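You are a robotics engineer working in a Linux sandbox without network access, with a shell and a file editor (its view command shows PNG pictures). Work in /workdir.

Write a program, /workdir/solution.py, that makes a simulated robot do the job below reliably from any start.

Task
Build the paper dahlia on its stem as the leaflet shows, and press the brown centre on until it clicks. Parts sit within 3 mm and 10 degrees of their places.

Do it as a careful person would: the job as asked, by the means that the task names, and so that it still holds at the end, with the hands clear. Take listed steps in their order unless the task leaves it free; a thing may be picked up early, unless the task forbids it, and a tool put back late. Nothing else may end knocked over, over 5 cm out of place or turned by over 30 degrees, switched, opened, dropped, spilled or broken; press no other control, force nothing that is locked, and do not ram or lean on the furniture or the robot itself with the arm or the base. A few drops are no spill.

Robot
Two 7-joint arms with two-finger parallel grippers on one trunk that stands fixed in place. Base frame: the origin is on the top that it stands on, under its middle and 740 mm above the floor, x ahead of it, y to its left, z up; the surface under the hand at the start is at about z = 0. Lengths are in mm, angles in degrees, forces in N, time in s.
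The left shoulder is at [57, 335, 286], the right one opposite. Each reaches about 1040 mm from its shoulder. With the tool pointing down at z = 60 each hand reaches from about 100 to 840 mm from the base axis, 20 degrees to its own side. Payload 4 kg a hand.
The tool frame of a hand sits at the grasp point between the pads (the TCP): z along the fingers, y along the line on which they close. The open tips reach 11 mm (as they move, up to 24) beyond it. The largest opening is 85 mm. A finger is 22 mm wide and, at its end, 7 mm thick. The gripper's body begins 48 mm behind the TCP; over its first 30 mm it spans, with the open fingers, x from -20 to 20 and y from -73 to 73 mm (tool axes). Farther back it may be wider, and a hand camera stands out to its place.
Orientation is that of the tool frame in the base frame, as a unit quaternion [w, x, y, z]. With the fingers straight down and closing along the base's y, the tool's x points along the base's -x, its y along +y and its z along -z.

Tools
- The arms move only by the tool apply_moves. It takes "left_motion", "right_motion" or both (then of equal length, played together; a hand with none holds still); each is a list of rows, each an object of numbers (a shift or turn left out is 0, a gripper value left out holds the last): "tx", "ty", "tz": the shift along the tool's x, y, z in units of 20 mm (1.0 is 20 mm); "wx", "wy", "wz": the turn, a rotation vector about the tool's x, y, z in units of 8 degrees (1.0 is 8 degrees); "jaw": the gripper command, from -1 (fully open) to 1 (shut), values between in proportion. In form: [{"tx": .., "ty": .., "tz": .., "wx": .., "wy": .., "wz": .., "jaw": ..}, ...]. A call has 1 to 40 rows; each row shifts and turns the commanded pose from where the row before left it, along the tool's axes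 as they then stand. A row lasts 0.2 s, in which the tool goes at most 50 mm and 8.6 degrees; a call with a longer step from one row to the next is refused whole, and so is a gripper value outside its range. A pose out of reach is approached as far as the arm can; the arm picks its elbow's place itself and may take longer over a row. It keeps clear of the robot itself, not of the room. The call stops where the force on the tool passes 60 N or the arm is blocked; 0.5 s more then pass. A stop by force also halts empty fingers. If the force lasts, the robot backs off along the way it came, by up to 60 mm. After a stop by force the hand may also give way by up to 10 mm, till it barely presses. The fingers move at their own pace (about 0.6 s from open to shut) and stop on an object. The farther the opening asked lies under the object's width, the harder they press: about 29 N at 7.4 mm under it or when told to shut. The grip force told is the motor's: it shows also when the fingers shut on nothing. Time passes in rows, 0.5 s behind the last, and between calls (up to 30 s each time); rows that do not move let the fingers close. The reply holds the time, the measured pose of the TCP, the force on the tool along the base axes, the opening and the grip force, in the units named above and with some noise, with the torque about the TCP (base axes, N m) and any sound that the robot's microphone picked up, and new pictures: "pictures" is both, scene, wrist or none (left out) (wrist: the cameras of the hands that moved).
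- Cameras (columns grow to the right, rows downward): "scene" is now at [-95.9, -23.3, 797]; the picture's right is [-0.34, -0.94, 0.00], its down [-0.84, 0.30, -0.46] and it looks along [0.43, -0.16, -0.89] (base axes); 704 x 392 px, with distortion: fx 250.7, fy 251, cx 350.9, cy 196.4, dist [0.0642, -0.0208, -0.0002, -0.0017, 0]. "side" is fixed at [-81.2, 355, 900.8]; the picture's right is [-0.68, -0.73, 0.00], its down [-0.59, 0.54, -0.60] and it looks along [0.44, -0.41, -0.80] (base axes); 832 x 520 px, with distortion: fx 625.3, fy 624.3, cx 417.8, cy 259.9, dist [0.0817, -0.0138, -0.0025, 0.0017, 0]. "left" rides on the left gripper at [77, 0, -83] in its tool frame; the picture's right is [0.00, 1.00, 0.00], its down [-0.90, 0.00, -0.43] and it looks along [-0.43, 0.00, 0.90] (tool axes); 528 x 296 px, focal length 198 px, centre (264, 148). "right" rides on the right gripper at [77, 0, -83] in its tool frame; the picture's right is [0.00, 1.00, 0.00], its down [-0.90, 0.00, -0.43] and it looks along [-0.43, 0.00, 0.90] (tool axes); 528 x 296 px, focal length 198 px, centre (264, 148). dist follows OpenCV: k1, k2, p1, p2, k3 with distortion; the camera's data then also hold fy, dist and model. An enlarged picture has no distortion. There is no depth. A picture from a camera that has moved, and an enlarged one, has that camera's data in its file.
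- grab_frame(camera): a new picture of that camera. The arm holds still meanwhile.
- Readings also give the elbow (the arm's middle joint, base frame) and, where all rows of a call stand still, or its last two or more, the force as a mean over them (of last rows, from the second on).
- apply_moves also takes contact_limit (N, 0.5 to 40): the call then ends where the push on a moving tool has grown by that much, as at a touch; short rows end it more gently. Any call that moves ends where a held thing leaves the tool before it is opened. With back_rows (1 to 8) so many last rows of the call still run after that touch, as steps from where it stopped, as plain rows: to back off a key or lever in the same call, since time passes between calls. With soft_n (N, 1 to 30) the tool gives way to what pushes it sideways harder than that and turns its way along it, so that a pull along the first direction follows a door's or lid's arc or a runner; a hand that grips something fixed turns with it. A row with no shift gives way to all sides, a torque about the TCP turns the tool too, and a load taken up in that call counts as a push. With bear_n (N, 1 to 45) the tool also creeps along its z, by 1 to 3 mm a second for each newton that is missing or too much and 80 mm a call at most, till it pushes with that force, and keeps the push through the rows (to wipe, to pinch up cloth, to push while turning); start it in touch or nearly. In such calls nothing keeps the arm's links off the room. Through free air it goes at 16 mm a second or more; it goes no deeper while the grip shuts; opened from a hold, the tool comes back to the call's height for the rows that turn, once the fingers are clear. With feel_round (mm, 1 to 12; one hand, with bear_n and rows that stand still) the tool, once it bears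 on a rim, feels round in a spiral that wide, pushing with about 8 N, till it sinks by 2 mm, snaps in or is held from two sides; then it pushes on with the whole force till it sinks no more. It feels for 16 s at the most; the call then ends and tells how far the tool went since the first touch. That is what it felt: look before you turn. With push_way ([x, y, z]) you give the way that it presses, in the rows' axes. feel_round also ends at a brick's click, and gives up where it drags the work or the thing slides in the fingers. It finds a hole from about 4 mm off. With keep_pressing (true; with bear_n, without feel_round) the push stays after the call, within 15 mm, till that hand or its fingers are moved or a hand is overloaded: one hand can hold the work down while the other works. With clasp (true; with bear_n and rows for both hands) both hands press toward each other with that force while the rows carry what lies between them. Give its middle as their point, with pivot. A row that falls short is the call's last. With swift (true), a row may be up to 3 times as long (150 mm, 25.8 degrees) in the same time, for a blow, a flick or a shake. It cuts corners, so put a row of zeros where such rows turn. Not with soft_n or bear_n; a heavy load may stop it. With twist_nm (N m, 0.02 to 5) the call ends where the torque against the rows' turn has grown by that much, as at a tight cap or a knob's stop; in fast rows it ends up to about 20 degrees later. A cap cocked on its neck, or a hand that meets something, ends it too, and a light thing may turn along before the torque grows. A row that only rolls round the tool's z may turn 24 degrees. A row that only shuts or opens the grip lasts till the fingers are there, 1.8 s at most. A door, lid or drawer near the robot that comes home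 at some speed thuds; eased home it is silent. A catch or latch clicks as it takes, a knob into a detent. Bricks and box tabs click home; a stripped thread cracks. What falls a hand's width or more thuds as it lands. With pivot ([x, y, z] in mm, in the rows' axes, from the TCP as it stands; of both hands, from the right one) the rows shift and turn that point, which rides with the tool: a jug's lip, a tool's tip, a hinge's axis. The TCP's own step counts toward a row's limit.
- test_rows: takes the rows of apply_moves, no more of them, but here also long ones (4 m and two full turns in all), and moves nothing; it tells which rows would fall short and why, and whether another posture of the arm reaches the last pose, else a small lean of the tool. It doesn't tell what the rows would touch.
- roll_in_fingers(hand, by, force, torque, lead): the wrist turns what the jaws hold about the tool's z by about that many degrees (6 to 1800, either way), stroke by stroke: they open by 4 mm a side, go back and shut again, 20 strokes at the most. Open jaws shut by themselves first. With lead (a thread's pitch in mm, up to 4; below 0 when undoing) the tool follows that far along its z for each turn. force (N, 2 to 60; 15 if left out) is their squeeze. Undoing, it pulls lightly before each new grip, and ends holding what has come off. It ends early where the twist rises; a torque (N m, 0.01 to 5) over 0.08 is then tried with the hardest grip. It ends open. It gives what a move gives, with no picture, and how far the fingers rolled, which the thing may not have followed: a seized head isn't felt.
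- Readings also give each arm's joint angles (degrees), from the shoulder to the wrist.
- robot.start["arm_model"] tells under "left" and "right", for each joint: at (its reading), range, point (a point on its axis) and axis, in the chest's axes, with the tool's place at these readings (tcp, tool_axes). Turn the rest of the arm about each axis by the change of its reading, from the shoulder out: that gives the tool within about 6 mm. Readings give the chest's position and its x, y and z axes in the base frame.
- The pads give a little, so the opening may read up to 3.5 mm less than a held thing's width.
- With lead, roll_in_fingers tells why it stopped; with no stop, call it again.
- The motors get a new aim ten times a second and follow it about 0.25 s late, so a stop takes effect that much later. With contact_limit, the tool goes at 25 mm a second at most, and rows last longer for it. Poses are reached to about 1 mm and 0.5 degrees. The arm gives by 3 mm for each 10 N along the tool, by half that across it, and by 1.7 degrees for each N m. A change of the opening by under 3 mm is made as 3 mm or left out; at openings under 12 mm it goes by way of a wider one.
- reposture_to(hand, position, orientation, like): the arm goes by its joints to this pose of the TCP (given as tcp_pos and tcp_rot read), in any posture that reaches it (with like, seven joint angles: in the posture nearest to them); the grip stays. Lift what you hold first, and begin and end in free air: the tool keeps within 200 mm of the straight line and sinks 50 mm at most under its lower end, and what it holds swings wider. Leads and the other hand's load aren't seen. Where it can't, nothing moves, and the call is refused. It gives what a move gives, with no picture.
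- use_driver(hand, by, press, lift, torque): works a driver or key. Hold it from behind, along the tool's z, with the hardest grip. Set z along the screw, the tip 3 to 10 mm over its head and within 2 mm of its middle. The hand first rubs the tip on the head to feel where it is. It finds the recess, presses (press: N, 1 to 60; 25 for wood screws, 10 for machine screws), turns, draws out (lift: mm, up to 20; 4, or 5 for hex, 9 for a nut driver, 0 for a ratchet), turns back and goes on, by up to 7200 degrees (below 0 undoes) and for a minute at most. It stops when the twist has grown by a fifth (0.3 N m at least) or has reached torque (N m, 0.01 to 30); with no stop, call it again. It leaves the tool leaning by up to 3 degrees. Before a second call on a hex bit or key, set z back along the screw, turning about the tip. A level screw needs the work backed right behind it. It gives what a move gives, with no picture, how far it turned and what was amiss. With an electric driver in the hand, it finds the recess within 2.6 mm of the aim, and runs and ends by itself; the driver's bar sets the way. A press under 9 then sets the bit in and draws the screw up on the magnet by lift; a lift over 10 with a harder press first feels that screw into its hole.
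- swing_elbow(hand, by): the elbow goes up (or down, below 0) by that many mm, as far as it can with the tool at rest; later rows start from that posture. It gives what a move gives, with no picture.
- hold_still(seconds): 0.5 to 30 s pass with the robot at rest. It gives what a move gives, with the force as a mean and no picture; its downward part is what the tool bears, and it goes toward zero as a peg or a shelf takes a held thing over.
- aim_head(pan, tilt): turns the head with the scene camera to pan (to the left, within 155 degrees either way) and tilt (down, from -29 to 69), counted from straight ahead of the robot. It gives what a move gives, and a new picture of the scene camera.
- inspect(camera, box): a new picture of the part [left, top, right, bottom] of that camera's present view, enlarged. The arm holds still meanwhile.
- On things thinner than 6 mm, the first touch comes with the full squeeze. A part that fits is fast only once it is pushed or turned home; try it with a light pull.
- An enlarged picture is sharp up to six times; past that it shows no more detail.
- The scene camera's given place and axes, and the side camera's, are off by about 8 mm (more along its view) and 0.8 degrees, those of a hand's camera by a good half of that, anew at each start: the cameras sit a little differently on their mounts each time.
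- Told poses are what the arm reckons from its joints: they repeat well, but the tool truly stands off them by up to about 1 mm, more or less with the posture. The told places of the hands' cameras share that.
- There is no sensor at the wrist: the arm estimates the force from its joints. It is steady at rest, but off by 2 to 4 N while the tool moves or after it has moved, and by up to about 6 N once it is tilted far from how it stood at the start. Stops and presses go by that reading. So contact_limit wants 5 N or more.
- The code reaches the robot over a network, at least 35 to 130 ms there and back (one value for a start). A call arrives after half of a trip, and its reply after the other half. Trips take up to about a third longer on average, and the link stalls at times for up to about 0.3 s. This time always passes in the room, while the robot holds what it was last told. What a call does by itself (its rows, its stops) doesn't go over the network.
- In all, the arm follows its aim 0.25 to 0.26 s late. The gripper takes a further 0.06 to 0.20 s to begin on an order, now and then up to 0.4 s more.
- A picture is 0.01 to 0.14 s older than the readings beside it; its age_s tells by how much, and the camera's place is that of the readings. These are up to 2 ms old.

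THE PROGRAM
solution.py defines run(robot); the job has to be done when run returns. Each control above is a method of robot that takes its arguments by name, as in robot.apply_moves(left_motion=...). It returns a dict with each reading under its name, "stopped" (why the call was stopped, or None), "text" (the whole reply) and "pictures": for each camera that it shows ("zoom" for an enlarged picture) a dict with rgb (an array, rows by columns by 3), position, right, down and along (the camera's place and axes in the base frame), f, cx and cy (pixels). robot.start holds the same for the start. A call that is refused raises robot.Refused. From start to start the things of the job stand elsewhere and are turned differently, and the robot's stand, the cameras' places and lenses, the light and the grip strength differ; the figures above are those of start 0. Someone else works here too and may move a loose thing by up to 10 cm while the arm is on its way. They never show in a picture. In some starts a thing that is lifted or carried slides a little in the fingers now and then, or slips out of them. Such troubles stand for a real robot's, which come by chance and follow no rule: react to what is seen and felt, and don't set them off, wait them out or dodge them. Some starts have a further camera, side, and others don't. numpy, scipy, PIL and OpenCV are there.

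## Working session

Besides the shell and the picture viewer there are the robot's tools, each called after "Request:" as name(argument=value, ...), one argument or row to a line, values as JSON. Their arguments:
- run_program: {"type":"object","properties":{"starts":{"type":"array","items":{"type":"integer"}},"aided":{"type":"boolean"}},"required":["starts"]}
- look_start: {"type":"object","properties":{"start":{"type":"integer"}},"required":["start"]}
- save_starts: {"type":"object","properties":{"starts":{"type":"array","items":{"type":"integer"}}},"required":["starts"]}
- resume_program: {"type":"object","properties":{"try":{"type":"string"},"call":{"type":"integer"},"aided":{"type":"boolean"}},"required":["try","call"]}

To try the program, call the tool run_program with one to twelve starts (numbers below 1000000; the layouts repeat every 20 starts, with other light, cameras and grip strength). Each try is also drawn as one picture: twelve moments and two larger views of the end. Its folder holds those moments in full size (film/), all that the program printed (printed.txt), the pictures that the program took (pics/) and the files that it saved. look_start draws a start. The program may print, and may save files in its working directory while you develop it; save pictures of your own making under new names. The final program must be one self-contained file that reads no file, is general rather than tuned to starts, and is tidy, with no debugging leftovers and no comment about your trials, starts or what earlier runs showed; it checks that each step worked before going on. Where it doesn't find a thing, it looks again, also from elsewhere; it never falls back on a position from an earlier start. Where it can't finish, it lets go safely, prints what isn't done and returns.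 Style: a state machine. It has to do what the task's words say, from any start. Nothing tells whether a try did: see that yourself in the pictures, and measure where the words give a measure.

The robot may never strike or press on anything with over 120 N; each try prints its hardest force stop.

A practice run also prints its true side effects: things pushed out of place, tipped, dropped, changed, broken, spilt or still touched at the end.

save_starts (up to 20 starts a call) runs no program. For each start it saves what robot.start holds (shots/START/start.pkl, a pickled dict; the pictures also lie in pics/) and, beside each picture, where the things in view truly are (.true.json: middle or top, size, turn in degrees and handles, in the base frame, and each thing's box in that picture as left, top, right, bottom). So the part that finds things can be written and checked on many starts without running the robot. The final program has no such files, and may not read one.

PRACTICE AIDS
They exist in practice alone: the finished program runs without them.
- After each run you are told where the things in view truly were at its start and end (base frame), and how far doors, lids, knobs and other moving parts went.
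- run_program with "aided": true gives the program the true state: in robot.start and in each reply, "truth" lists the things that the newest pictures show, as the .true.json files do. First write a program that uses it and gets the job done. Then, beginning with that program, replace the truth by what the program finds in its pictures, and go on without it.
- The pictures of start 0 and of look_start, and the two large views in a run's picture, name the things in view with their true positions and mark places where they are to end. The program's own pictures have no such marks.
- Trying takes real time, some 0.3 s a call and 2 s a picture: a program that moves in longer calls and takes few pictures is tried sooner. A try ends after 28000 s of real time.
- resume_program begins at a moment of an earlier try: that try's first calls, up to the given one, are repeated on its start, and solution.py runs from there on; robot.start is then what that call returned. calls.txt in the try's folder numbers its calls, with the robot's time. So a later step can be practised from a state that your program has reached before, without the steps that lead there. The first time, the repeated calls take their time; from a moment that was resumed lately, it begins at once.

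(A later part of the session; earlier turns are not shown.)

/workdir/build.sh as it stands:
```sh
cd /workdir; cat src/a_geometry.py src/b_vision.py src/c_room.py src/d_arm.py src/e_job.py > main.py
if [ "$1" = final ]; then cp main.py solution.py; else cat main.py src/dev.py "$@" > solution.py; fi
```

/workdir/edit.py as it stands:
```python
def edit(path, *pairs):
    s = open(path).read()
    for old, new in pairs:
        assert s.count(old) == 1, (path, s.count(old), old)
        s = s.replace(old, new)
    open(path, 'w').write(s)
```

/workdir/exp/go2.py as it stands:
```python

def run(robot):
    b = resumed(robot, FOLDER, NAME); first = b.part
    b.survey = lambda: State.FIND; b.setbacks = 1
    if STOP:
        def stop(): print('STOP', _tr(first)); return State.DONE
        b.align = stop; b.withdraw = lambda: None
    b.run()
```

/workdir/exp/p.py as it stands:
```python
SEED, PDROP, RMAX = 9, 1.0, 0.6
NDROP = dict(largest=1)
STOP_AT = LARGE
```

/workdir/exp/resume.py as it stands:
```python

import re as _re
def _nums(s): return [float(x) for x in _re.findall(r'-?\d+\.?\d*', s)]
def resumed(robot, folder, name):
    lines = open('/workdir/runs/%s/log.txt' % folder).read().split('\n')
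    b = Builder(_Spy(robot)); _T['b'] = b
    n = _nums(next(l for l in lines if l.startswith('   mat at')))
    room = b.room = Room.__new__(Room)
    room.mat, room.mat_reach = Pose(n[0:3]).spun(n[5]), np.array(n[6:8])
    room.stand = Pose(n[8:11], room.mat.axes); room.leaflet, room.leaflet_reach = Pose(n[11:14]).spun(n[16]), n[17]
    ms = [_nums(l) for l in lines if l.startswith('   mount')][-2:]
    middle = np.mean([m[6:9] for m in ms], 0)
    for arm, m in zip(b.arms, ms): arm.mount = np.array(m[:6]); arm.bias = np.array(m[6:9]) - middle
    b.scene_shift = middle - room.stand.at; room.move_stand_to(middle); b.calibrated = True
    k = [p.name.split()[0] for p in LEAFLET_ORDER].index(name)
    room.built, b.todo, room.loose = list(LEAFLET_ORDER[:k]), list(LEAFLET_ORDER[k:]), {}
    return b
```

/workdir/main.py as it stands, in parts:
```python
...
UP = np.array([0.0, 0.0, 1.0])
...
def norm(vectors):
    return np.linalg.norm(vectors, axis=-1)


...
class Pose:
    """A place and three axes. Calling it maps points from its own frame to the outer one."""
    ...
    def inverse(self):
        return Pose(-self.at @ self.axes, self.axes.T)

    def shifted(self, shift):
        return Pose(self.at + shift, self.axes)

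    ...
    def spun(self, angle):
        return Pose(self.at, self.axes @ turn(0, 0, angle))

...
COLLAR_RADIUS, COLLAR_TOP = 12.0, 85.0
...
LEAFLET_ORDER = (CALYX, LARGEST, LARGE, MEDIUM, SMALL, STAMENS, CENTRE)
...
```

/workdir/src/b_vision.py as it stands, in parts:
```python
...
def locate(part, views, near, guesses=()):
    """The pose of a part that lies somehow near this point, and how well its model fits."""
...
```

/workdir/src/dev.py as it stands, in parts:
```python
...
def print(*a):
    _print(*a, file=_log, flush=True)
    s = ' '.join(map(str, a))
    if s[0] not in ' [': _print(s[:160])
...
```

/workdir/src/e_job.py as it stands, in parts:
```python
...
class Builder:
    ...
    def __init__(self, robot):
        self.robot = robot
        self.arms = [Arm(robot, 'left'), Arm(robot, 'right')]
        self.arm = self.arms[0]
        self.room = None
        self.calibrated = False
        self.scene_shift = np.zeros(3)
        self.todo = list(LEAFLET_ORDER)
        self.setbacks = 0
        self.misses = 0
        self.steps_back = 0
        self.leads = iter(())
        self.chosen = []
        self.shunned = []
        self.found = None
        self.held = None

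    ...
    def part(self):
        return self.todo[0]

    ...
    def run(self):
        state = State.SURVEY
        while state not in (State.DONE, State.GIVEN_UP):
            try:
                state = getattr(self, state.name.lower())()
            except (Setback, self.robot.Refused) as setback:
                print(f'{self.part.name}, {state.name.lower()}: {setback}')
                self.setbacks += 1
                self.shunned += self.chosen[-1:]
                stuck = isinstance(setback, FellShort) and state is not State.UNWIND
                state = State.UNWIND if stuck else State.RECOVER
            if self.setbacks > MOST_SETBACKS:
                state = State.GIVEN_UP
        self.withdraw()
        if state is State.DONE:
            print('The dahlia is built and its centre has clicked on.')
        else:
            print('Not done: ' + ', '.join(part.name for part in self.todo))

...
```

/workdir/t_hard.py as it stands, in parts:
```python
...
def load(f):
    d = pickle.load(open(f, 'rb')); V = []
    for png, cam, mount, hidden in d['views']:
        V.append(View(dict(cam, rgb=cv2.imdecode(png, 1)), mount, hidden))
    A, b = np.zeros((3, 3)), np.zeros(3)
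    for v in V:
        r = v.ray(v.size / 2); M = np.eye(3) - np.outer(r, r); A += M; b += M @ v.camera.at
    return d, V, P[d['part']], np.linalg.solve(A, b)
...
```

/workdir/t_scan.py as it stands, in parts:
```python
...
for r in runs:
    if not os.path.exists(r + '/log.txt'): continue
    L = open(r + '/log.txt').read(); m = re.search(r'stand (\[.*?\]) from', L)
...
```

```bash
cd /workdir; cat t_hard.py | head -20; cat > t_seat.py <<'E'
from t_hard import *
import glob, re
def stand_of(run):
    ms = [[float(x) for x in re.findall(r'-?\d+\.?\d*', l)] for l in open(run + '/log.txt') if l.startswith('   mount')][-2:]
    return Pose(np.mean([m[6:9] for m in ms], 0)).spun(-90)
n = 0
for f in sorted(glob.glob('runs/046_start175/d01[5-9]_examine*.pkl') + glob.glob('runs/0[34][2-5]_*/d*_examine_*.pkl')):
    run = f.rsplit('/', 1)[0]
    try: d, V, part, lead = load(f); stand = stand_of(run)
    except Exception as e: continue
    if lead[2] < COLLAR_TOP and '046' not in f or norm((lead - stand.at)[:2]) > 120: continue
    seat = stand.shifted(UP * (COLLAR_TOP + 10 * LEAFLET_ORDER.index(part)))
    g = [seat.spun(s) for s in np.arange(0, part.period if part.is_ring else 1, 6)]
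    p, s = locate(part, V, lead, g); x, y, z = stand.inverse()(p.at); on = np.hypot(x, y) < 5 and 80 < z < 155 and p.tilt < 15
    t = d['truth']
    print(f[5:-4], 'was %.2f now %.2f' % (d['share'], s), 'ON' if on else '--', np.round(p(part.middle)), '%.0f' % p.tilt, t and t['centre'], t and t['tilt'], flush=True); n += 1
    if n > 45: break
E
timeout 560 python3 t_seat.py
```

```text
import sys, glob, pickle, time
from main import *
np.set_printoptions(precision=1, suppress=True, linewidth=200)
P = {p.name: p for p in LEAFLET_ORDER}
def load(f):
    d = pickle.load(open(f, 'rb')); V = []
    for png, cam, mount, hidden in d['views']:
        V.append(View(dict(cam, rgb=cv2.imdecode(png, 1)), mount, hidden))
    A, b = np.zeros((3, 3)), np.zeros(3)
    for v in V:
        r = v.ray(v.size / 2); M = np.eye(3) - np.outer(r, r); A += M; b += M @ v.camera.at
    return d, V, P[d['part']], np.linalg.solve(A, b)
def right(d, part, pose):
    t = d['truth']
    return norm(pose(part.middle) - t['centre']) < 6 and abs(pose.tilt - t['tilt']) < 9
if __name__ == '__main__':
    hard, seen = [], set()
    for f in sorted(glob.glob('runs/*/*examine*.pkl')):
        d = pickle.load(open(f, 'rb')); t = d['truth']
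        if not t or len(d['views']) != 2: continue
numpy/_core/fromnumeric.py:3860: RuntimeWarning: Mean of empty slice.
  return _methods._mean(a, axis=axis, dtype=dtype,
numpy/_core/_methods.py:144: RuntimeWarning: invalid value encountered in scalar divide
  ret = ret.dtype.type(ret / rcount)
Traceback (most recent call last):
  File "/workdir/t_seat.py", line 14, in <module>
    p, s = locate(part, V, lead, g); x, y, z = stand.inverse()(p.at); on = np.hypot(x, y) < 5 and 80 < z < 155 and p.tilt < 15
           ~~~~~~^^^^^^^^^^^^^^^^^^
  File "/workdir/main.py", line 590, in locate
    pose, share = match(part, views, [*poses, *guesses])
                  ~~~~~^^^^^^^^^^^^^^^^^^^^^^^^^^^^^^^^^
  File "/workdir/main.py", line 549, in match
    fits = [fit_pose(views, edges, guess, give, (3, 2, 1.5, 1, 0.6)) for guess in guesses]
            ~~~~~~~~^^^^^^^^^^^^^^^^^^^^^^^^^^^^^^^^^^^^^^^^^^^^^^^^
  File "/workdir/main.py", line 505, in fit_pose
    step, share = fit_edges(views, edges, lambda step, _: pose.nudged(step), give, reaches)
                  ~~~~~~~~~^^^^^^^^^^^^^^^^^^^^^^^^^^^^^^^^^^^^^^^^^^^^^^^^^^^^^^^^^^^^^^^^
  File "/workdir/main.py", line 495, in fit_edges
    offset, sureness = view.find_edges(pixels, normals, span)
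                       ~~~~~~~~~~~~~~~^^^^^^^^^^^^^^^^^^^^^^^
  File "/workdir/main.py", line 342, in find_edges
    offsets = np.arange(-np.ceil(reach) - 1, np.ceil(reach) + 1.1, 0.5)
ValueError: arange: cannot compute length
```

```bash
cd /workdir; python3 - <<'E'
from edit import edit
edit('src/e_job.py',
("""        self.robot = robot
        self.arms = [""", """        self.robot = robot
        self.mishaps = (Setback, robot.Refused, ValueError, cv2.error)
        self.arms = ["""),
("""            except (Setback, self.robot.Refused) as setback:
                print(f'{self.part.name}""", """            except self.mishaps as setback:
                print(f'{self.part.name}"""),
("""            except (Setback, self.robot.Refused) as setback:
                print(f'While""", """            except self.mishaps as setback:
                print(f'While"""))
edit('t_seat.py', ("    except Exception as e: continue\n", "    except Exception as e: continue\n    if not np.isfinite(stand.at).all() or stand.at.size != 3: continue\n"))
E
sh build.sh; timeout 570 python3 -W ignore t_seat.py
```

```text
034_start143/d046_examine_calyx was 0.38 now 0.91 -- [ 289. -111.   53.] 52 [289.0, -111.0, 54.0] 53
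034_start147/d049_examine_small was 0.75 now 0.75 -- [303.  12. 155.] 36 [304.0, 9.0, 156.0] 36
034_start157/d031_examine_medium was 0.99 now 0.99 -- [304.  19. 144.] 11 [303.0, 19.0, 144.0] 11
034_start157/d046_examine_small was 0.94 now 0.94 -- [311.  58.  32.] 33 [311.0, 59.0, 34.0] 33
034_start158/d020_examine_large was 0.99 now 0.99 -- [294. -24. 121.] 7 [292.0, -21.0, 122.0] 7
042_start160/d058_examine_stamen was 0.86 now 0.86 -- [290. -67. 167.] 43 [289.0, -68.0, 168.0] 43
042_start164/d098_examine_brown was 0.93 now 0.56 -- [ 333. -101.  160.] 86 [335.0, -96.0, 172.0] 25
042_start165/d072_examine_stamen was 0.90 now 0.90 -- [312. -52. 164.] 23 [310.0, -51.0, 165.0] 23
042_start167/d023_examine_largest was 0.90 now 0.90 -- [355.  20.  78.] 70 [354.0, 18.0, 81.0] 71
042_start168/d025_examine_large was 0.97 now 0.97 -- [342. -72. 121.] 9 [344.0, -71.0, 122.0] 9
045_start172/d051_examine_small was 0.35 now 0.00 -- [ 249. -141.   73.] 90 [200.0, 20.0, 22.0] 23
045_start175/d024_examine_large was 0.99 now 0.99 -- [339. -74. 121.] 8 [340.0, -76.0, 121.0] 8
045_start176/d025_examine_large was 0.33 now 0.37 -- [ 368. -294.  -42.] 126 [355.0, -223.0, 40.0] 38
045_start178/d064_examine_stamen was 0.87 now 0.87 -- [261.   1. 162.] 22 [261.0, 1.0, 164.0] 22
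045_start181/d030_examine_medium was 0.99 now 0.99 -- [311. -35. 150.] 28 [309.0, -36.0, 150.0] 28
045_start181/d058_examine_stamen was 0.80 now 0.80 -- [ 310. -101.  161.] 55 [311.0, -99.0, 161.0] 54
046_start175/d015_examine_calyx was 0.48 now 0.93 ON [314. -26.  99.] 1 [315.0, -26.0, 99.0] 0
046_start175/d016_examine_calyx was 0.47 now 1.00 ON [313. -26. 100.] 2 [315.0, -26.0, 99.0] 0
046_start175/d017_examine_calyx was 0.36 now 0.92 ON [313. -26.  99.] 1 [315.0, -26.0, 99.0] 0
046_start175/d018_examine_calyx was 0.30 now 0.00 ON [313. -26. 100.] 0 [315.0, -26.0, 99.0] 0
046_start175/d019_examine_calyx was 0.42 now 0.91 ON [313. -26.  99.] 1 [315.0, -26.0, 99.0] 0
```

```bash
cd /workdir; echo "FOLDER, NAME, STOP, MOST_SETBACKS = '046_start175', 'largest', 0, 16" > exp/p.py; sh build.sh exp/p.py exp/resume.py exp/go2.py; sed -n 172,178p runs/046_start175/calls.txt
```

```text
172 197.1 s apply_moves
173 198.9 s apply_moves
174 202.4 s apply_moves
175 203.6 s aim_head
176 203.6 s inspect
177 203.8 s test_rows
178 207.7 s apply_moves
```

Request:
resume_program(
  try="046_start175",
  call=173,
  aided=true,
)

```text
start 175: the program ran to its end; ended at 896 s after 551 calls; force stops 0; side effects: none; picture: runs/047_start175/film.png
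truly, at the start (base frame, mm): calyx middle [208.0, -195.0, 14.0], turned 84.0 degrees; largest petal ring middle [415.0, 152.0, 16.0], turned -90.0 degrees; large petal ring middle [436.0, -244.0, 20.0], turned -172.0 degrees; medium petal ring middle [224.0, 261.0, 24.0], turned 104.0 degrees; small petal ring middle [270.0, 125.0, 25.0], turned -90.0 degrees; stamen ring middle [238.0, -383.0, 21.0], turned -33.0 degrees; flower centre middle [372.0, 332.0, 23.0], turned -26.0 degrees; dahlia leaflet middle [638.0, -47.0, 133.0], turned -90.0 degrees; dahlia stem stand middle [315.0, -25.0, 86.0], turned -90.0 degrees; dahlia project board middle [360.0, -25.0, 5.0], turned -90.0 degrees
truly, at the end (base frame, mm): calyx middle [315.0, -26.0, 99.0], turned 30.0 degrees; largest petal ring middle [314.0, -23.0, 110.0], turned 117.0 degrees; large petal ring middle [315.0, -28.0, 125.0], turned -89.0 degrees; medium petal ring middle [315.0, -25.0, 139.0], turned 150.0 degrees; small petal ring middle [315.0, -25.0, 150.0], turned -30.0 degrees; stamen ring middle [315.0, -26.0, 156.0], turned 53.0 degrees; flower centre middle [315.0, -25.0, 168.0], turned -129.0 degrees
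stamen ring, align: the right arm was stopped: stopped in row 14 (right hand): the held thing left the tool; the commanded pose is now the measured one
The dahlia is built and its centre has clicked on.
```

```bash
cd /workdir; cp -r src src_v8; printf "SEED, PDROP, RMAX = 11, 0.4, 1.3\nNDROP = dict(calyx=1, largest=1, large=1, medium=1, small=1, stamen=1, brown=2)\n" > exp/p.py; sh build.sh exp/p.py exp/drop2.py
```

```text
(no output)
```

View /workdir/pics/leaf.png

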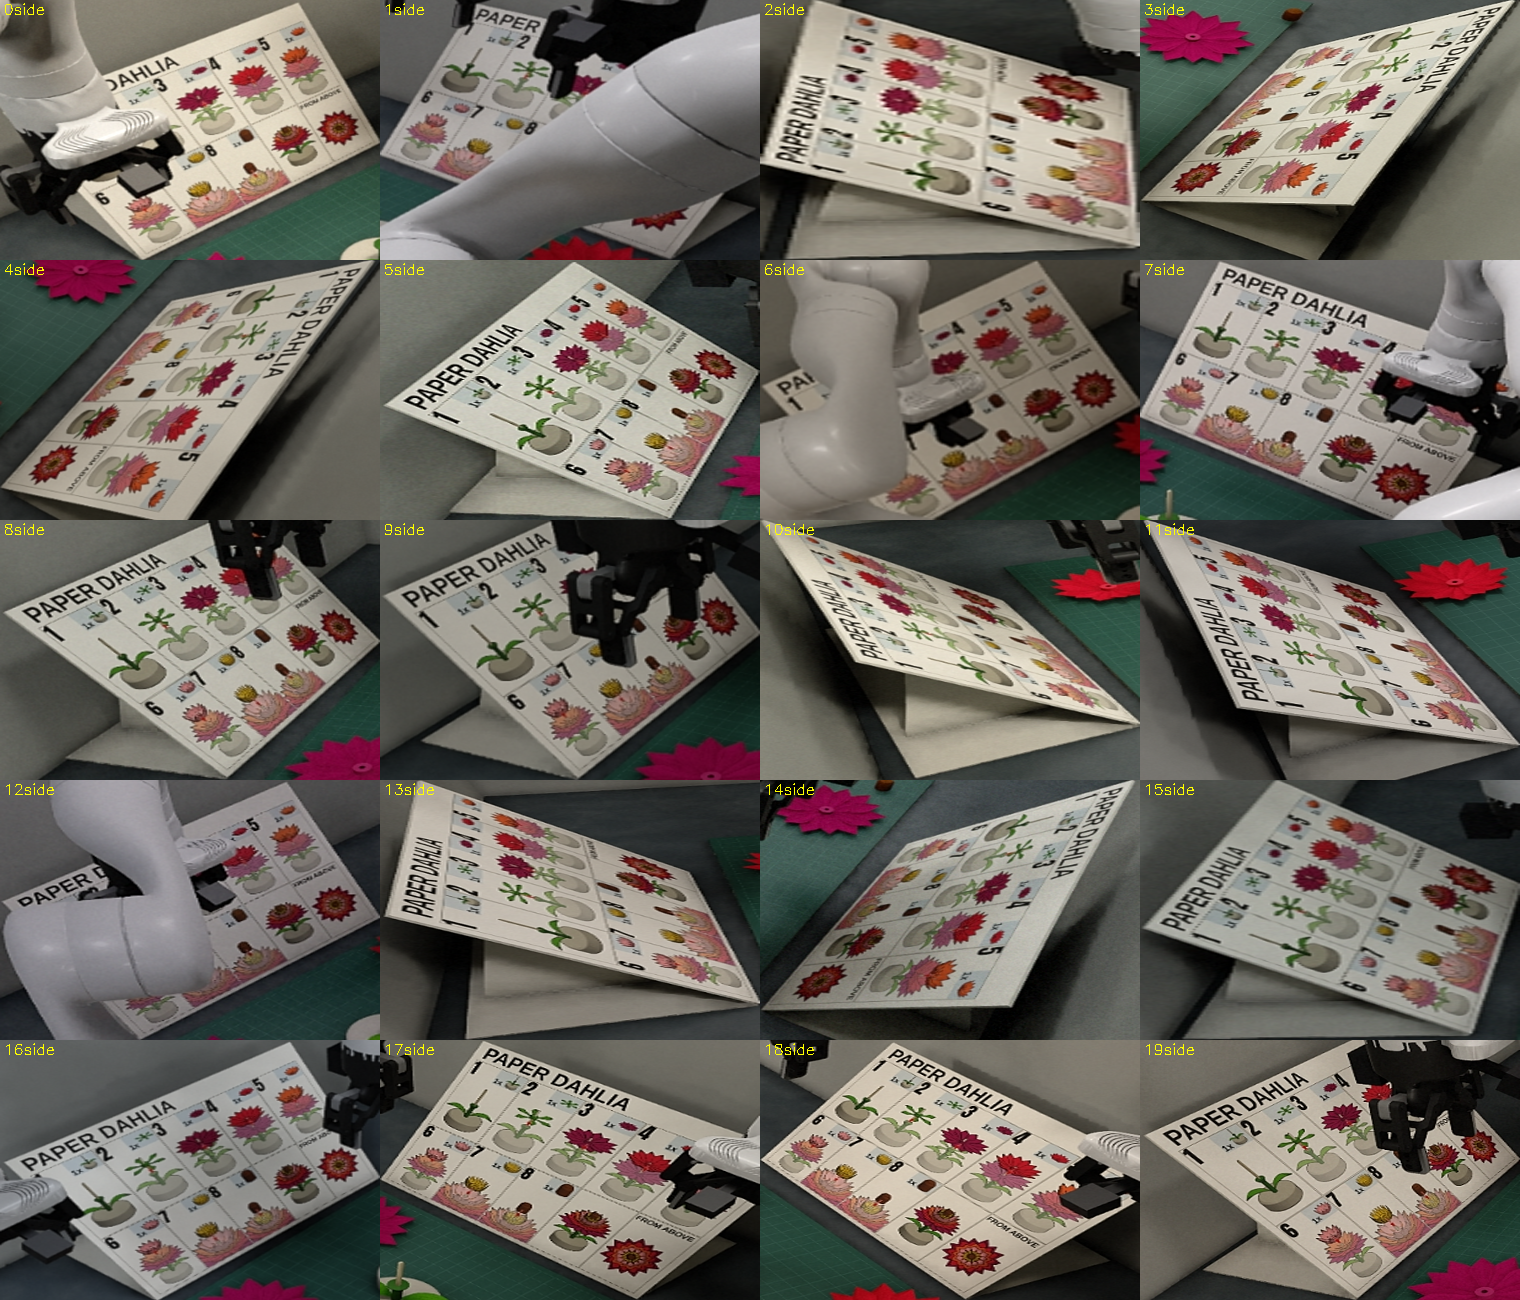

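Request:
run_program(
  starts=[180,182,183,185,188,189,190,191,195,196,198,199],
  aided=true,
)

```text
start 180: the program ran to its end; ended at 729 s after 560 calls; force stops 0; side effects: none; picture: runs/048_start180/film.png
truly, at the start (base frame, mm): calyx middle [235.0, -197.0, 14.0], turned 175.0 degrees; largest petal ring middle [415.0, 152.0, 16.0], turned -90.0 degrees; large petal ring middle [422.0, -237.0, 20.0], turned -90.0 degrees; medium petal ring middle [234.0, 262.0, 24.0], turned -35.0 degrees; small petal ring middle [501.0, 302.0, 25.0], turned 64.0 degrees; stamen ring middle [152.0, -311.0, 12.0], turned 20.0 degrees; flower centre middle [244.0, 120.0, 23.0], turned -56.0 degrees; dahlia stem stand middle [315.0, -25.0, 86.0], turned -90.0 degrees; dahlia leaflet middle [640.0, -28.0, 133.0], turned -88.0 degrees; dahlia project board middle [360.0, -25.0, 5.0], turned -90.0 degrees
truly, at the end (base frame, mm): calyx middle [315.0, -25.0, 99.0], turned 150.0 degrees; largest petal ring middle [312.0, -27.0, 110.0], turned -142.0 degrees; large petal ring middle [317.0, -25.0, 125.0], turned 12.0 degrees; medium petal ring middle [315.0, -25.0, 139.0], turned -31.0 degrees; small petal ring middle [315.0, -25.0, 150.0], turned 91.0 degrees; stamen ring middle [315.0, -25.0, 156.0], turned -127.0 degrees; flower centre middle [315.0, -25.0, 168.0], turned -20.0 degrees
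DROP small petal ring at [ 56.5 104.3 220.7] r=119
small petal ring, align: dropped
The dahlia is built and its centre has clicked on.

start 182: the program ran to its end; ended at 804 s after 606 calls; force stops 0; side effects: none; picture: runs/048_start182/film.png
truly, at the start (base frame, mm): calyx middle [197.0, -232.0, 14.0], turned 94.0 degrees; largest petal ring middle [365.0, 202.0, 16.0], turned -90.0 degrees; large petal ring middle [372.0, -187.0, 20.0], turned -90.0 degrees; medium petal ring middle [200.0, 331.0, 24.0], turned 16.0 degrees; small petal ring middle [220.0, 175.0, 25.0], turned -90.0 degrees; stamen ring middle [200.0, -340.0, 21.0], turned -95.0 degrees; flower centre middle [447.0, 329.0, 23.0], turned -56.0 degrees; dahlia leaflet middle [584.0, 60.0, 133.0], turned -90.0 degrees; dahlia stem stand middle [265.0, 25.0, 86.0], turned -90.0 degrees; dahlia project board middle [310.0, 25.0, 5.0], turned -90.0 degrees
truly, at the end (base frame, mm): calyx middle [264.0, 25.0, 99.0], turned 28.0 degrees; largest petal ring middle [264.0, 23.0, 110.0], turned -89.0 degrees; large petal ring middle [266.0, 26.0, 125.0], turned 13.0 degrees; medium petal ring middle [264.0, 25.0, 139.0], turned 31.0 degrees; small petal ring middle [264.0, 25.0, 150.0], turned -29.0 degrees; stamen ring middle [264.0, 25.0, 156.0], turned -125.0 degrees; flower centre middle [265.0, 25.0, 168.0], turned -13.0 degrees
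largest petal ring, grasp: it has moved
DROP largest petal ring at [ 49.8 122.3 220.5] r=129
largest petal ring, align: dropped
DROP brown centre at [ 55.6  95.3 221.8] r=108
brown centre, align: dropped
The dahlia is built and its centre has clicked on.

start 183: the program ran to its end; ended at 1048 s after 810 calls; force stops 0; side effects: none; picture: runs/048_start183/film.png
truly, at the start (base frame, mm): calyx middle [199.0, -260.0, 11.0], turned -53.0 degrees; largest petal ring middle [415.0, 102.0, 16.0], turned -90.0 degrees; large petal ring middle [404.0, -276.0, 20.0], turned 10.0 degrees; medium petal ring middle [214.0, 255.0, 24.0], turned 51.0 degrees; small petal ring middle [270.0, 75.0, 25.0], turned -90.0 degrees; stamen ring middle [230.0, -429.0, 21.0], turned -70.0 degrees; flower centre middle [501.0, 234.0, 23.0], turned 116.0 degrees; dahlia leaflet middle [638.0, -61.0, 133.0], turned -91.0 degrees; dahlia stem stand middle [315.0, -75.0, 86.0], turned -90.0 degrees; dahlia project board middle [360.0, -75.0, 5.0], turned -90.0 degrees
truly, at the end (base frame, mm): calyx middle [315.0, -75.0, 99.0], turned 148.0 degrees; largest petal ring middle [315.0, -72.0, 110.0], turned 67.0 degrees; large petal ring middle [313.0, -77.0, 125.0], turned -141.0 degrees; medium petal ring middle [315.0, -74.0, 139.0], turned 31.0 degrees; small petal ring middle [315.0, -75.0, 150.0], turned -30.0 degrees; stamen ring middle [315.0, -75.0, 156.0], turned -89.0 degrees; flower centre middle [315.0, -75.0, 168.0], turned 35.0 degrees
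DROP largest petal ring at [  8.5  16.7 221.5] r=18
largest petal ring, align: dropped
DROP large petal ring at [  51.3 -116.1  220.3] r=124
large petal ring, align: dropped
DROP medium petal ring at [-39.9 128.  220.4] r=133
medium petal ring, align: dropped
DROP stamen ring at [-14.7 -62.6 221.9] r=65
stamen ring, align: dropped
The dahlia is built and its centre has clicked on.

start 185: the program ran to its end; ended at 874 s after 685 calls; force stops 0; side effects: none; picture: runs/048_start185/film.png
truly, at the start (base frame, mm): calyx middle [243.0, -180.0, 14.0], turned 58.0 degrees; largest petal ring middle [446.0, 140.0, 16.0], turned 179.0 degrees; large petal ring middle [448.0, -240.0, 20.0], turned -84.0 degrees; medium petal ring middle [241.0, 368.0, 18.0], turned 66.0 degrees; small petal ring middle [288.0, 218.0, 25.0], turned 59.0 degrees; stamen ring middle [262.0, -366.0, 21.0], turned 95.0 degrees; flower centre middle [452.0, 252.0, 23.0], turned 6.0 degrees; dahlia leaflet middle [643.0, 28.0, 133.0], turned -91.0 degrees; dahlia stem stand middle [315.0, -25.0, 86.0], turned -90.0 degrees; dahlia project board middle [360.0, -25.0, 5.0], turned -90.0 degrees
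truly, at the end (base frame, mm): calyx middle [315.0, -25.0, 99.0], turned 30.0 degrees; largest petal ring middle [314.0, -22.0, 110.0], turned 115.0 degrees; large petal ring middle [315.0, -28.0, 125.0], turned -91.0 degrees; medium petal ring middle [315.0, -25.0, 139.0], turned -33.0 degrees; small petal ring middle [315.0, -25.0, 150.0], turned -89.0 degrees; stamen ring middle [315.0, -25.0, 156.0], turned -54.0 degrees; flower centre middle [315.0, -25.0, 168.0], turned -86.0 degrees
calyx, grasp: it has moved
DROP large petal ring at [  65.4 -103.3  220.8] r=122
large petal ring, align: dropped
DROP medium petal ring at [-25.6 144.9 220.2] r=148
medium petal ring, align: dropped
DROP small petal ring at [ -3.6  35.4 221.3] r=34
small petal ring, align: dropped
DROP stamen ring at [ -9.1 -50.1 221.5] r=51
stamen ring, align: dropped
The dahlia is built and its centre has clicked on.

start 188: the program ran to its end; ended at 1091 s after 830 calls; force stops 0; side effects: none; picture: runs/048_start188/film.png
truly, at the start (base frame, mm): calyx middle [208.0, -204.0, 14.0], turned -80.0 degrees; largest petal ring middle [415.0, 152.0, 16.0], turned -90.0 degrees; large petal ring middle [444.0, -192.0, 20.0], turned 5.0 degrees; medium petal ring middle [311.0, 362.0, 19.0], turned -175.0 degrees; small petal ring middle [270.0, 125.0, 25.0], turned -90.0 degrees; stamen ring middle [291.0, -344.0, 21.0], turned -91.0 degrees; flower centre middle [383.0, 273.0, 23.0], turned 75.0 degrees; dahlia stem stand middle [315.0, -25.0, 86.0], turned -90.0 degrees; dahlia leaflet middle [640.0, -23.0, 133.0], turned -92.0 degrees; dahlia project board middle [360.0, -25.0, 5.0], turned -90.0 degrees
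truly, at the end (base frame, mm): calyx middle [315.0, -25.0, 99.0], turned -151.0 degrees; largest petal ring middle [313.0, -26.0, 110.0], turned -142.0 degrees; large petal ring middle [316.0, -22.0, 125.0], turned 63.0 degrees; medium petal ring middle [315.0, -25.0, 139.0], turned -151.0 degrees; small petal ring middle [315.0, -25.0, 150.0], turned -90.0 degrees; stamen ring middle [314.0, -25.0, 156.0], turned 12.0 degrees; flower centre middle [315.0, -25.0, 168.0], turned -63.0 degrees
DROP calyx at [-54.9 -84.  220.8] r=98
calyx, align: dropped
DROP medium petal ring at [ -2.8 135.  220.6] r=134
medium petal ring, align: dropped
medium petal ring, grasp: the fingers have not closed on it
DROP brown centre at [  1.2  10.  222.3] r=9
brown centre, align: dropped
DROP brown centre at [111.2 -48.1 221.3] r=121
brown centre, align: dropped
The dahlia is built and its centre has clicked on.

start 189: the program ran to its end; ended at 671 s after 527 calls; force stops 0; side effects: none; picture: runs/048_start189/film.png
truly, at the start (base frame, mm): calyx middle [252.0, -164.0, 14.0], turned -13.0 degrees; largest petal ring middle [412.0, 144.0, 16.0], turned 92.0 degrees; large petal ring middle [422.0, -237.0, 20.0], turned -90.0 degrees; medium petal ring middle [251.0, 282.0, 24.0], turned 167.0 degrees; small petal ring middle [241.0, 144.0, 25.0], turned 95.0 degrees; stamen ring middle [196.0, -306.0, 15.0], turned 158.0 degrees; flower centre middle [477.0, 298.0, 23.0], turned -164.0 degrees; dahlia leaflet middle [630.0, -25.0, 133.0], turned -91.0 degrees; dahlia stem stand middle [315.0, -25.0, 86.0], turned -90.0 degrees; dahlia project board middle [360.0, -25.0, 5.0], turned -90.0 degrees
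truly, at the end (base frame, mm): calyx middle [315.0, -25.0, 99.0], turned -30.0 degrees; largest petal ring middle [317.0, -25.0, 110.0], turned 14.0 degrees; large petal ring middle [317.0, -25.0, 125.0], turned 14.0 degrees; medium petal ring middle [315.0, -26.0, 139.0], turned -149.0 degrees; small petal ring middle [315.0, -25.0, 150.0], turned 91.0 degrees; stamen ring middle [315.0, -25.0, 156.0], turned 129.0 degrees; flower centre middle [315.0, -25.0, 168.0], turned 92.0 degrees
The dahlia is built and its centre has clicked on.

start 190: the program ran to its end; ended at 997 s after 761 calls; force stops 0; side effects: none; picture: runs/048_start190/film.png
truly, at the start (base frame, mm): calyx middle [192.0, -276.0, 14.0], turned -7.0 degrees; largest petal ring middle [365.0, 52.0, 16.0], turned -90.0 degrees; large petal ring middle [372.0, -337.0, 20.0], turned -90.0 degrees; medium petal ring middle [251.0, 230.0, 24.0], turned 2.0 degrees; small petal ring middle [220.0, 25.0, 25.0], turned -90.0 degrees; stamen ring middle [252.0, -436.0, 21.0], turned 94.0 degrees; flower centre middle [356.0, 242.0, 23.0], turned -4.0 degrees; dahlia leaflet middle [584.0, -143.0, 133.0], turned -88.0 degrees; dahlia stem stand middle [265.0, -125.0, 86.0], turned -90.0 degrees; dahlia project board middle [310.0, -125.0, 5.0], turned -90.0 degrees
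truly, at the end (base frame, mm): calyx middle [264.0, -124.0, 99.0], turned -90.0 degrees; largest petal ring middle [263.0, -122.0, 110.0], turned 117.0 degrees; large petal ring middle [264.0, -122.0, 125.0], turned 114.0 degrees; medium petal ring middle [265.0, -124.0, 139.0], turned 30.0 degrees; small petal ring middle [264.0, -125.0, 150.0], turned -27.0 degrees; stamen ring middle [265.0, -125.0, 156.0], turned -126.0 degrees; flower centre middle [265.0, -125.0, 168.0], turned -104.0 degrees
DROP largest petal ring at [ 16.   28.7 220.8] r=32
largest petal ring, align: dropped
DROP large petal ring at [ 41.1 -78.2 220.7] r=87
large petal ring, align: dropped
stamen ring, grasp: it has moved
The dahlia is built and its centre has clicked on.

start 191: the program ran to its end; ended at 1035 s after 826 calls; force stops 0; side effects: none; picture: runs/048_start191/film.png
truly, at the start (base frame, mm): calyx middle [246.0, -233.0, 14.0], turned -11.0 degrees; largest petal ring middle [427.0, 112.0, 16.0], turned -173.0 degrees; large petal ring middle [452.0, -247.0, 20.0], turned 180.0 degrees; medium petal ring middle [235.0, 305.0, 21.0], turned 179.0 degrees; small petal ring middle [203.0, 88.0, 23.0], turned -163.0 degrees; stamen ring middle [229.0, -368.0, 21.0], turned -89.0 degrees; flower centre middle [373.0, 248.0, 23.0], turned 175.0 degrees; dahlia leaflet middle [638.0, -64.0, 133.0], turned -92.0 degrees; dahlia stem stand middle [315.0, -75.0, 86.0], turned -90.0 degrees; dahlia project board middle [360.0, -75.0, 5.0], turned -90.0 degrees
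truly, at the end (base frame, mm): calyx middle [315.0, -75.0, 99.0], turned -81.0 degrees; largest petal ring middle [314.0, -73.0, 110.0], turned 116.0 degrees; large petal ring middle [317.0, -75.0, 125.0], turned 13.0 degrees; medium petal ring middle [315.0, -75.0, 139.0], turned 32.0 degrees; small petal ring middle [316.0, -75.0, 150.0], turned -91.0 degrees; stamen ring middle [315.0, -75.0, 156.0], turned 87.0 degrees; flower centre middle [315.0, -75.0, 168.0], turned 70.0 degrees
DROP calyx at [ -58.6 -135.   220.6] r=143
calyx, align: dropped
largest petal ring, lift: it has left the fingers
DROP large petal ring at [ 63.8 -78.9 220.7] r=100
large petal ring, align: dropped
stamen ring, align: the left arm was stopped: stopped in row 8 (left hand): the held thing left the tool; the commanded pose is now the measured one
The dahlia is built and its centre has clicked on.

start 195: the program ran to its end; ended at 1171 s after 934 calls; force stops 0; side effects: none; picture: runs/048_start195/film.png
truly, at the start (base frame, mm): calyx middle [208.0, -195.0, 14.0], turned 84.0 degrees; largest petal ring middle [415.0, 152.0, 16.0], turned -90.0 degrees; large petal ring middle [436.0, -244.0, 20.0], turned -172.0 degrees; medium petal ring middle [224.0, 261.0, 24.0], turned 104.0 degrees; small petal ring middle [270.0, 125.0, 25.0], turned -90.0 degrees; stamen ring middle [238.0, -383.0, 21.0], turned -33.0 degrees; flower centre middle [372.0, 332.0, 23.0], turned -26.0 degrees; dahlia leaflet middle [638.0, -47.0, 133.0], turned -90.0 degrees; dahlia stem stand middle [315.0, -25.0, 86.0], turned -90.0 degrees; dahlia project board middle [360.0, -25.0, 5.0], turned -90.0 degrees
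truly, at the end (base frame, mm): calyx middle [315.0, -25.0, 99.0], turned 31.0 degrees; largest petal ring middle [315.0, -28.0, 110.0], turned -89.0 degrees; large petal ring middle [315.0, -27.0, 125.0], turned -90.0 degrees; medium petal ring middle [315.0, -25.0, 139.0], turned 150.0 degrees; small petal ring middle [315.0, -25.0, 150.0], turned -85.0 degrees; stamen ring middle [315.0, -25.0, 156.0], turned 127.0 degrees; flower centre middle [315.0, -25.0, 168.0], turned -154.0 degrees
DROP calyx at [-25.9 -37.7 220.8] r=43
calyx, align: dropped
DROP largest petal ring at [ 65.1 119.3 221.2] r=136
largest petal ring, align: dropped
DROP medium petal ring at [-32.7 103.1 220.5] r=105
medium petal ring, align: dropped
DROP stamen ring at [-10.  -40.3 221.5] r=44
stamen ring, align: dropped
DROP brown centre at [ 12.6  88.  221.3] r=88
brown centre, align: dropped
DROP brown centre at [ 14.9  49.  221.9] r=48
brown centre, align: dropped
The dahlia is built and its centre has clicked on.

start 196: the program ran to its end; ended at 722 s after 594 calls; force stops 0; side effects: none; picture: runs/048_start196/film.png
truly, at the start (base frame, mm): calyx middle [225.0, 15.0, 14.0], turned -5.0 degrees; largest petal ring middle [415.0, 52.0, 16.0], turned -90.0 degrees; large petal ring middle [422.0, -337.0, 20.0], turned -90.0 degrees; medium petal ring middle [294.0, 262.0, 19.0], turned 176.0 degrees; small petal ring middle [425.0, 233.0, 25.0], turned -95.0 degrees; stamen ring middle [282.0, -478.0, 21.0], turned 75.0 degrees; flower centre middle [264.0, 107.0, 23.0], turned 156.0 degrees; dahlia stem stand middle [315.0, -125.0, 86.0], turned -90.0 degrees; dahlia leaflet middle [628.0, -109.0, 133.0], turned -92.0 degrees; dahlia project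 board middle [360.0, -125.0, 5.0], turned -90.0 degrees
truly, at the end (base frame, mm): calyx middle [315.0, -125.0, 99.0], turned -33.0 degrees; largest petal ring middle [312.0, -127.0, 110.0], turned -142.0 degrees; large petal ring middle [317.0, -125.0, 125.0], turned 12.0 degrees; medium petal ring middle [314.0, -125.0, 139.0], turned 30.0 degrees; small petal ring middle [314.0, -125.0, 150.0], turned 149.0 degrees; stamen ring middle [314.0, -125.0, 156.0], turned -163.0 degrees; flower centre middle [315.0, -125.0, 168.0], turned 101.0 degrees
large petal ring, lift: the right arm was stopped: stopped in row 5 (right hand): the held thing left the tool; the commanded pose is now the measured one
large petal ring, lift: the right arm was stopped: stopped in row 5 (right hand): the held thing left the tool; the commanded pose is now the measured one
The dahlia is built and its centre has clicked on.

start 198: the program ran to its end; ended at 1631 s after 1155 calls; force stops 0; side effects: none; picture: runs/048_start198/film.png
truly, at the start (base frame, mm): calyx middle [191.0, -152.0, 14.0], turned 28.0 degrees; largest petal ring middle [365.0, 202.0, 16.0], turned -90.0 degrees; large petal ring middle [390.0, -156.0, 20.0], turned 108.0 degrees; medium petal ring middle [232.0, 393.0, 24.0], turned 71.0 degrees; small petal ring middle [204.0, 197.0, 25.0], turned -170.0 degrees; stamen ring middle [165.0, -283.0, 21.0], turned 33.0 degrees; flower centre middle [137.0, 83.0, 12.0], turned 72.0 degrees; dahlia leaflet middle [594.0, 50.0, 133.0], turned -91.0 degrees; dahlia project board middle [310.0, 25.0, 5.0], turned -90.0 degrees; dahlia stem stand middle [265.0, 25.0, 86.0], turned -90.0 degrees
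truly, at the end (base frame, mm): calyx middle [265.0, 25.0, 99.0], turned -30.0 degrees; largest petal ring middle [262.0, 26.0, 110.0], turned 169.0 degrees; large petal ring middle [263.0, 25.0, 125.0], turned 170.0 degrees; medium petal ring middle [265.0, 25.0, 139.0], turned 146.0 degrees; small petal ring middle [265.0, 25.0, 150.0], turned -160.0 degrees; stamen ring middle [265.0, 25.0, 156.0], turned -97.0 degrees; flower centre middle [630.0, 518.0, 14.0], turned -76.0 degrees
small petal ring, align: it does not come to rest over the pin
DROP brown centre at [ -7.2  29.7 222.1] r=31
brown centre, align: dropped
DROP brown centre at [ -6.6  27.9 222.1] r=27
brown centre, align: dropped
brown centre, set_down: the left arm was stopped: stopped in row 21 (left hand): the held thing left the tool; the commanded pose is now the measured one
brown centre, examine: it is nowhere in sight
brown centre, examine: it is nowhere in sight
brown centre, examine: it is nowhere in sight
brown centre, examine: it is nowhere in sight
brown centre, examine: it is nowhere in sight
brown centre, examine: it is nowhere in sight
brown centre, examine: it is nowhere in sight
brown centre, examine: it is nowhere in sight
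brown centre, examine: it is nowhere in sight
brown centre, examine: it is nowhere in sight
brown centre, examine: it is nowhere in sight
Not done: brown centre

start 199: the program ran to its end; ended at 1231 s after 955 calls; force stops 0; side effects: none; picture: runs/048_start199/film.png
truly, at the start (base frame, mm): calyx middle [375.0, -364.0, 14.0], turned 155.0 degrees; largest petal ring middle [415.0, 152.0, 16.0], turned -90.0 degrees; large petal ring middle [447.0, -208.0, 20.0], turned -179.0 degrees; medium petal ring middle [204.0, 247.0, 22.0], turned 87.0 degrees; small petal ring middle [270.0, 125.0, 25.0], turned -90.0 degrees; stamen ring middle [195.0, -333.0, 15.0], turned 74.0 degrees; flower centre middle [496.0, 300.0, 23.0], turned 89.0 degrees; dahlia leaflet middle [632.0, -14.0, 133.0], turned -91.0 degrees; dahlia stem stand middle [315.0, -25.0, 86.0], turned -90.0 degrees; dahlia project board middle [360.0, -25.0, 5.0], turned -90.0 degrees
truly, at the end (base frame, mm): calyx middle [315.0, -25.0, 99.0], turned -147.0 degrees; largest petal ring middle [314.0, -28.0, 110.0], turned -92.0 degrees; large petal ring middle [314.0, -28.0, 125.0], turned -90.0 degrees; medium petal ring middle [314.0, -26.0, 139.0], turned -89.0 degrees; small petal ring middle [314.0, -25.0, 150.0], turned 148.0 degrees; stamen ring middle [314.0, -26.0, 156.0], turned 15.0 degrees; flower centre middle [314.0, -25.0, 168.0], turned 178.0 degrees
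DROP calyx at [  17.8 -105.7  221.3] r=106
calyx, align: dropped
DROP largest petal ring at [ 49.1  85.9 220.8] r=98
largest petal ring, align: dropped
DROP small petal ring at [-17.2  54.4 220.8] r=54
small petal ring, align: dropped
small petal ring, grasp: the fingers do not get deep enough
DROP stamen ring at [ -26.1 -121.8  221.5] r=123
stamen ring, align: dropped
DROP brown centre at [ 17.4  29.3 222.2] r=31
brown centre, align: dropped
The dahlia is built and its centre has clicked on.
```

```bash
cd /workdir && cat build.sh && wc -l src/*.py && ls runs | tail -15 && cat runs/048_start198/log.txt | tail -80
```

```text
cd /workdir; cat src/a_geometry.py src/b_vision.py src/c_room.py src/d_arm.py src/e_job.py > main.py
if [ "$1" = final ]; then cp main.py solution.py; else cat main.py src/dev.py "$@" > solution.py; fi
  241 src/a_geometry.py
  350 src/b_vision.py
  149 src/c_room.py
  210 src/d_arm.py
   91 src/dev.py
  682 src/e_job.py
 1723 total
046_start193
046_start194
047_start175
048_start180
048_start182
048_start183
048_start185
048_start188
048_start189
048_start190
048_start191
048_start195
048_start196
048_start198
048_start199
   choose: none
[examine] brown centre #936 t=1287.8 right
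   choose right at[264.8  25.2 274. ] lean[0. 0.] yaw -90.0 wind 150 slack 213  0.0s
   choose right at[264.8  25.2 274. ] lean[0. 0.] yaw -90.0 wind 150 slack 213  0.0s
[examine] brown centre #950 t=1306.2 right
   choose: none
[examine] brown centre #963 t=1326.2 left
   unwind left [-160, -21, -104, 74, -20, 100, 161] -> [-26, 11, -46, 84, 8, 88, 132] 6.9s
brown centre, examine: it is nowhere in sight
[recover] brown centre #979 t=1355.3 right
[find] brown centre #979 t=1355.3 right
     #980 ELBOW right [104.1, -561.8, 634.1]
     #981 ELBOW right [104.9, -562.1, 634.9]
   joints [[-48, 11, -27, 75, 5, 95, 132], [-76, 35, -97, 74, 36, 107, 99]]
[examine] brown centre #982 t=1359.7 right
   choose: none
[examine] brown centre #982 t=1359.7 right
   choose left at[286.2  -6.8 274. ] lean[16.  10.7] yaw 153.8 wind 210 slack 139  0.0s
     #984 ELBOW right [104.9, -562.1, 634.9]
     #985 ELBOW right [104.9, -562.1, 634.9]
     #987 ELBOW right [104.9, -562.1, 634.9]
     #988 ELBOW right [104.9, -562.1, 634.9]
   choose left at[286.2  -6.8 274. ] lean[16.  10.7] yaw 153.8 wind 210 slack 139  0.0s
     #991 ELBOW right [104.9, -562.1, 634.9]
     #992 ELBOW right [104.9, -562.1, 634.9]
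     #994 ELBOW right [104.9, -562.1, 634.9]
     #995 ELBOW right [104.9, -562.1, 634.9]
[examine] brown centre #996 t=1378.4 left
     #997 ELBOW right [104.9, -562.1, 634.9]
     #998 ELBOW right [104.9, -562.1, 634.9]
     #1000 ELBOW right [104.9, -562.1, 634.9]
     #1001 ELBOW right [104.9, -562.1, 634.9]
     #1003 ELBOW right [104.9, -562.1, 634.9]
     #1004 ELBOW right [104.9, -562.1, 634.9]
     #1006 ELBOW right [105.2, -561.1, 634.9]
     #1007 ELBOW right [105.2, -561.9, 635.1]
   choose: none
[examine] brown centre #1008 t=1396.9 left
     #1009 ELBOW right [105.2, -561.1, 635.1]
brown centre, examine: it is nowhere in sight
[recover] brown centre #1021 t=1418.3 right
[find] brown centre #1021 t=1418.3 right
   unwind right [-160, -21, -105, 74, -20, 100, 161] -> [-26, 11, -46, 84, 8, 88, 132] 7.6s
   joints [[-23, 9, 4, 76, -1, 95, 137], [-48, 11, -27, 75, 5, 95, 131]]
[examine] brown centre #1027 t=1433.8 right
   choose: none
[examine] brown centre #1027 t=1433.8 right
   choose left at[264.8  25.2 274. ] lean[0. 0.] yaw 133.8 wind 190 slack 225  0.0s
   choose left at[264.8  25.2 274. ] lean[0. 0.] yaw 133.8 wind 190 slack 225  0.0s
[examine] brown centre #1041 t=1452.3 left
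   choose: none
[examine] brown centre #1053 t=1468.6 left
brown centre, examine: it is nowhere in sight
[recover] brown centre #1066 t=1489.6 right
[find] brown centre #1066 t=1489.6 right
   joints [[-20, 9, 8, 76, -1, 95, 138], [-76, 26, -82, 74, 26, 101, 110]]
[examine] brown centre #1069 t=1494.8 right
   choose: none
[examine] brown centre #1069 t=1494.8 right
   choose right at[264.8  25.2 274. ] lean[0. 0.] yaw -130.0 wind 190 slack 213  0.0s
   choose right at[264.8  25.2 274. ] lean[0. 0.] yaw -130.0 wind 190 slack 213  0.0s
[examine] brown centre #1083 t=1512.7 right
   choose: none
[examine] brown centre #1096 t=1535.9 left
brown centre, examine: it is nowhere in sight
[recover] brown centre #1109 t=1556.9 right
[find] brown centre #1109 t=1556.9 right
   joints [[-76, 34, -96, 74, 35, 106, 100], [-76, 33, -95, 74, 35, 106, 101]]
[examine] brown centre #1112 t=1561.3 right
   choose: none
[examine] brown centre #1112 t=1561.3 right
   choose left at[264.8  25.2 274. ] lean[0. 0.] yaw 173.8 wind 230 slack 225  0.0s
   choose left at[264.8  25.2 274. ] lean[0. 0.] yaw 173.8 wind 230 slack 225  0.0s
[examine] brown centre #1126 t=1579.5 left
   choose: none
[examine] brown centre #1138 t=1595.5 left
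brown centre, examine: it is nowhere in sight
[recover] brown centre #1151 t=1615.9 right
   unwind right [-159, -20, -104, 74, -20, 100, 160] -> [-26, 11, -45, 84, 8, 88, 133] 8.4s
Not done: brown centre
```

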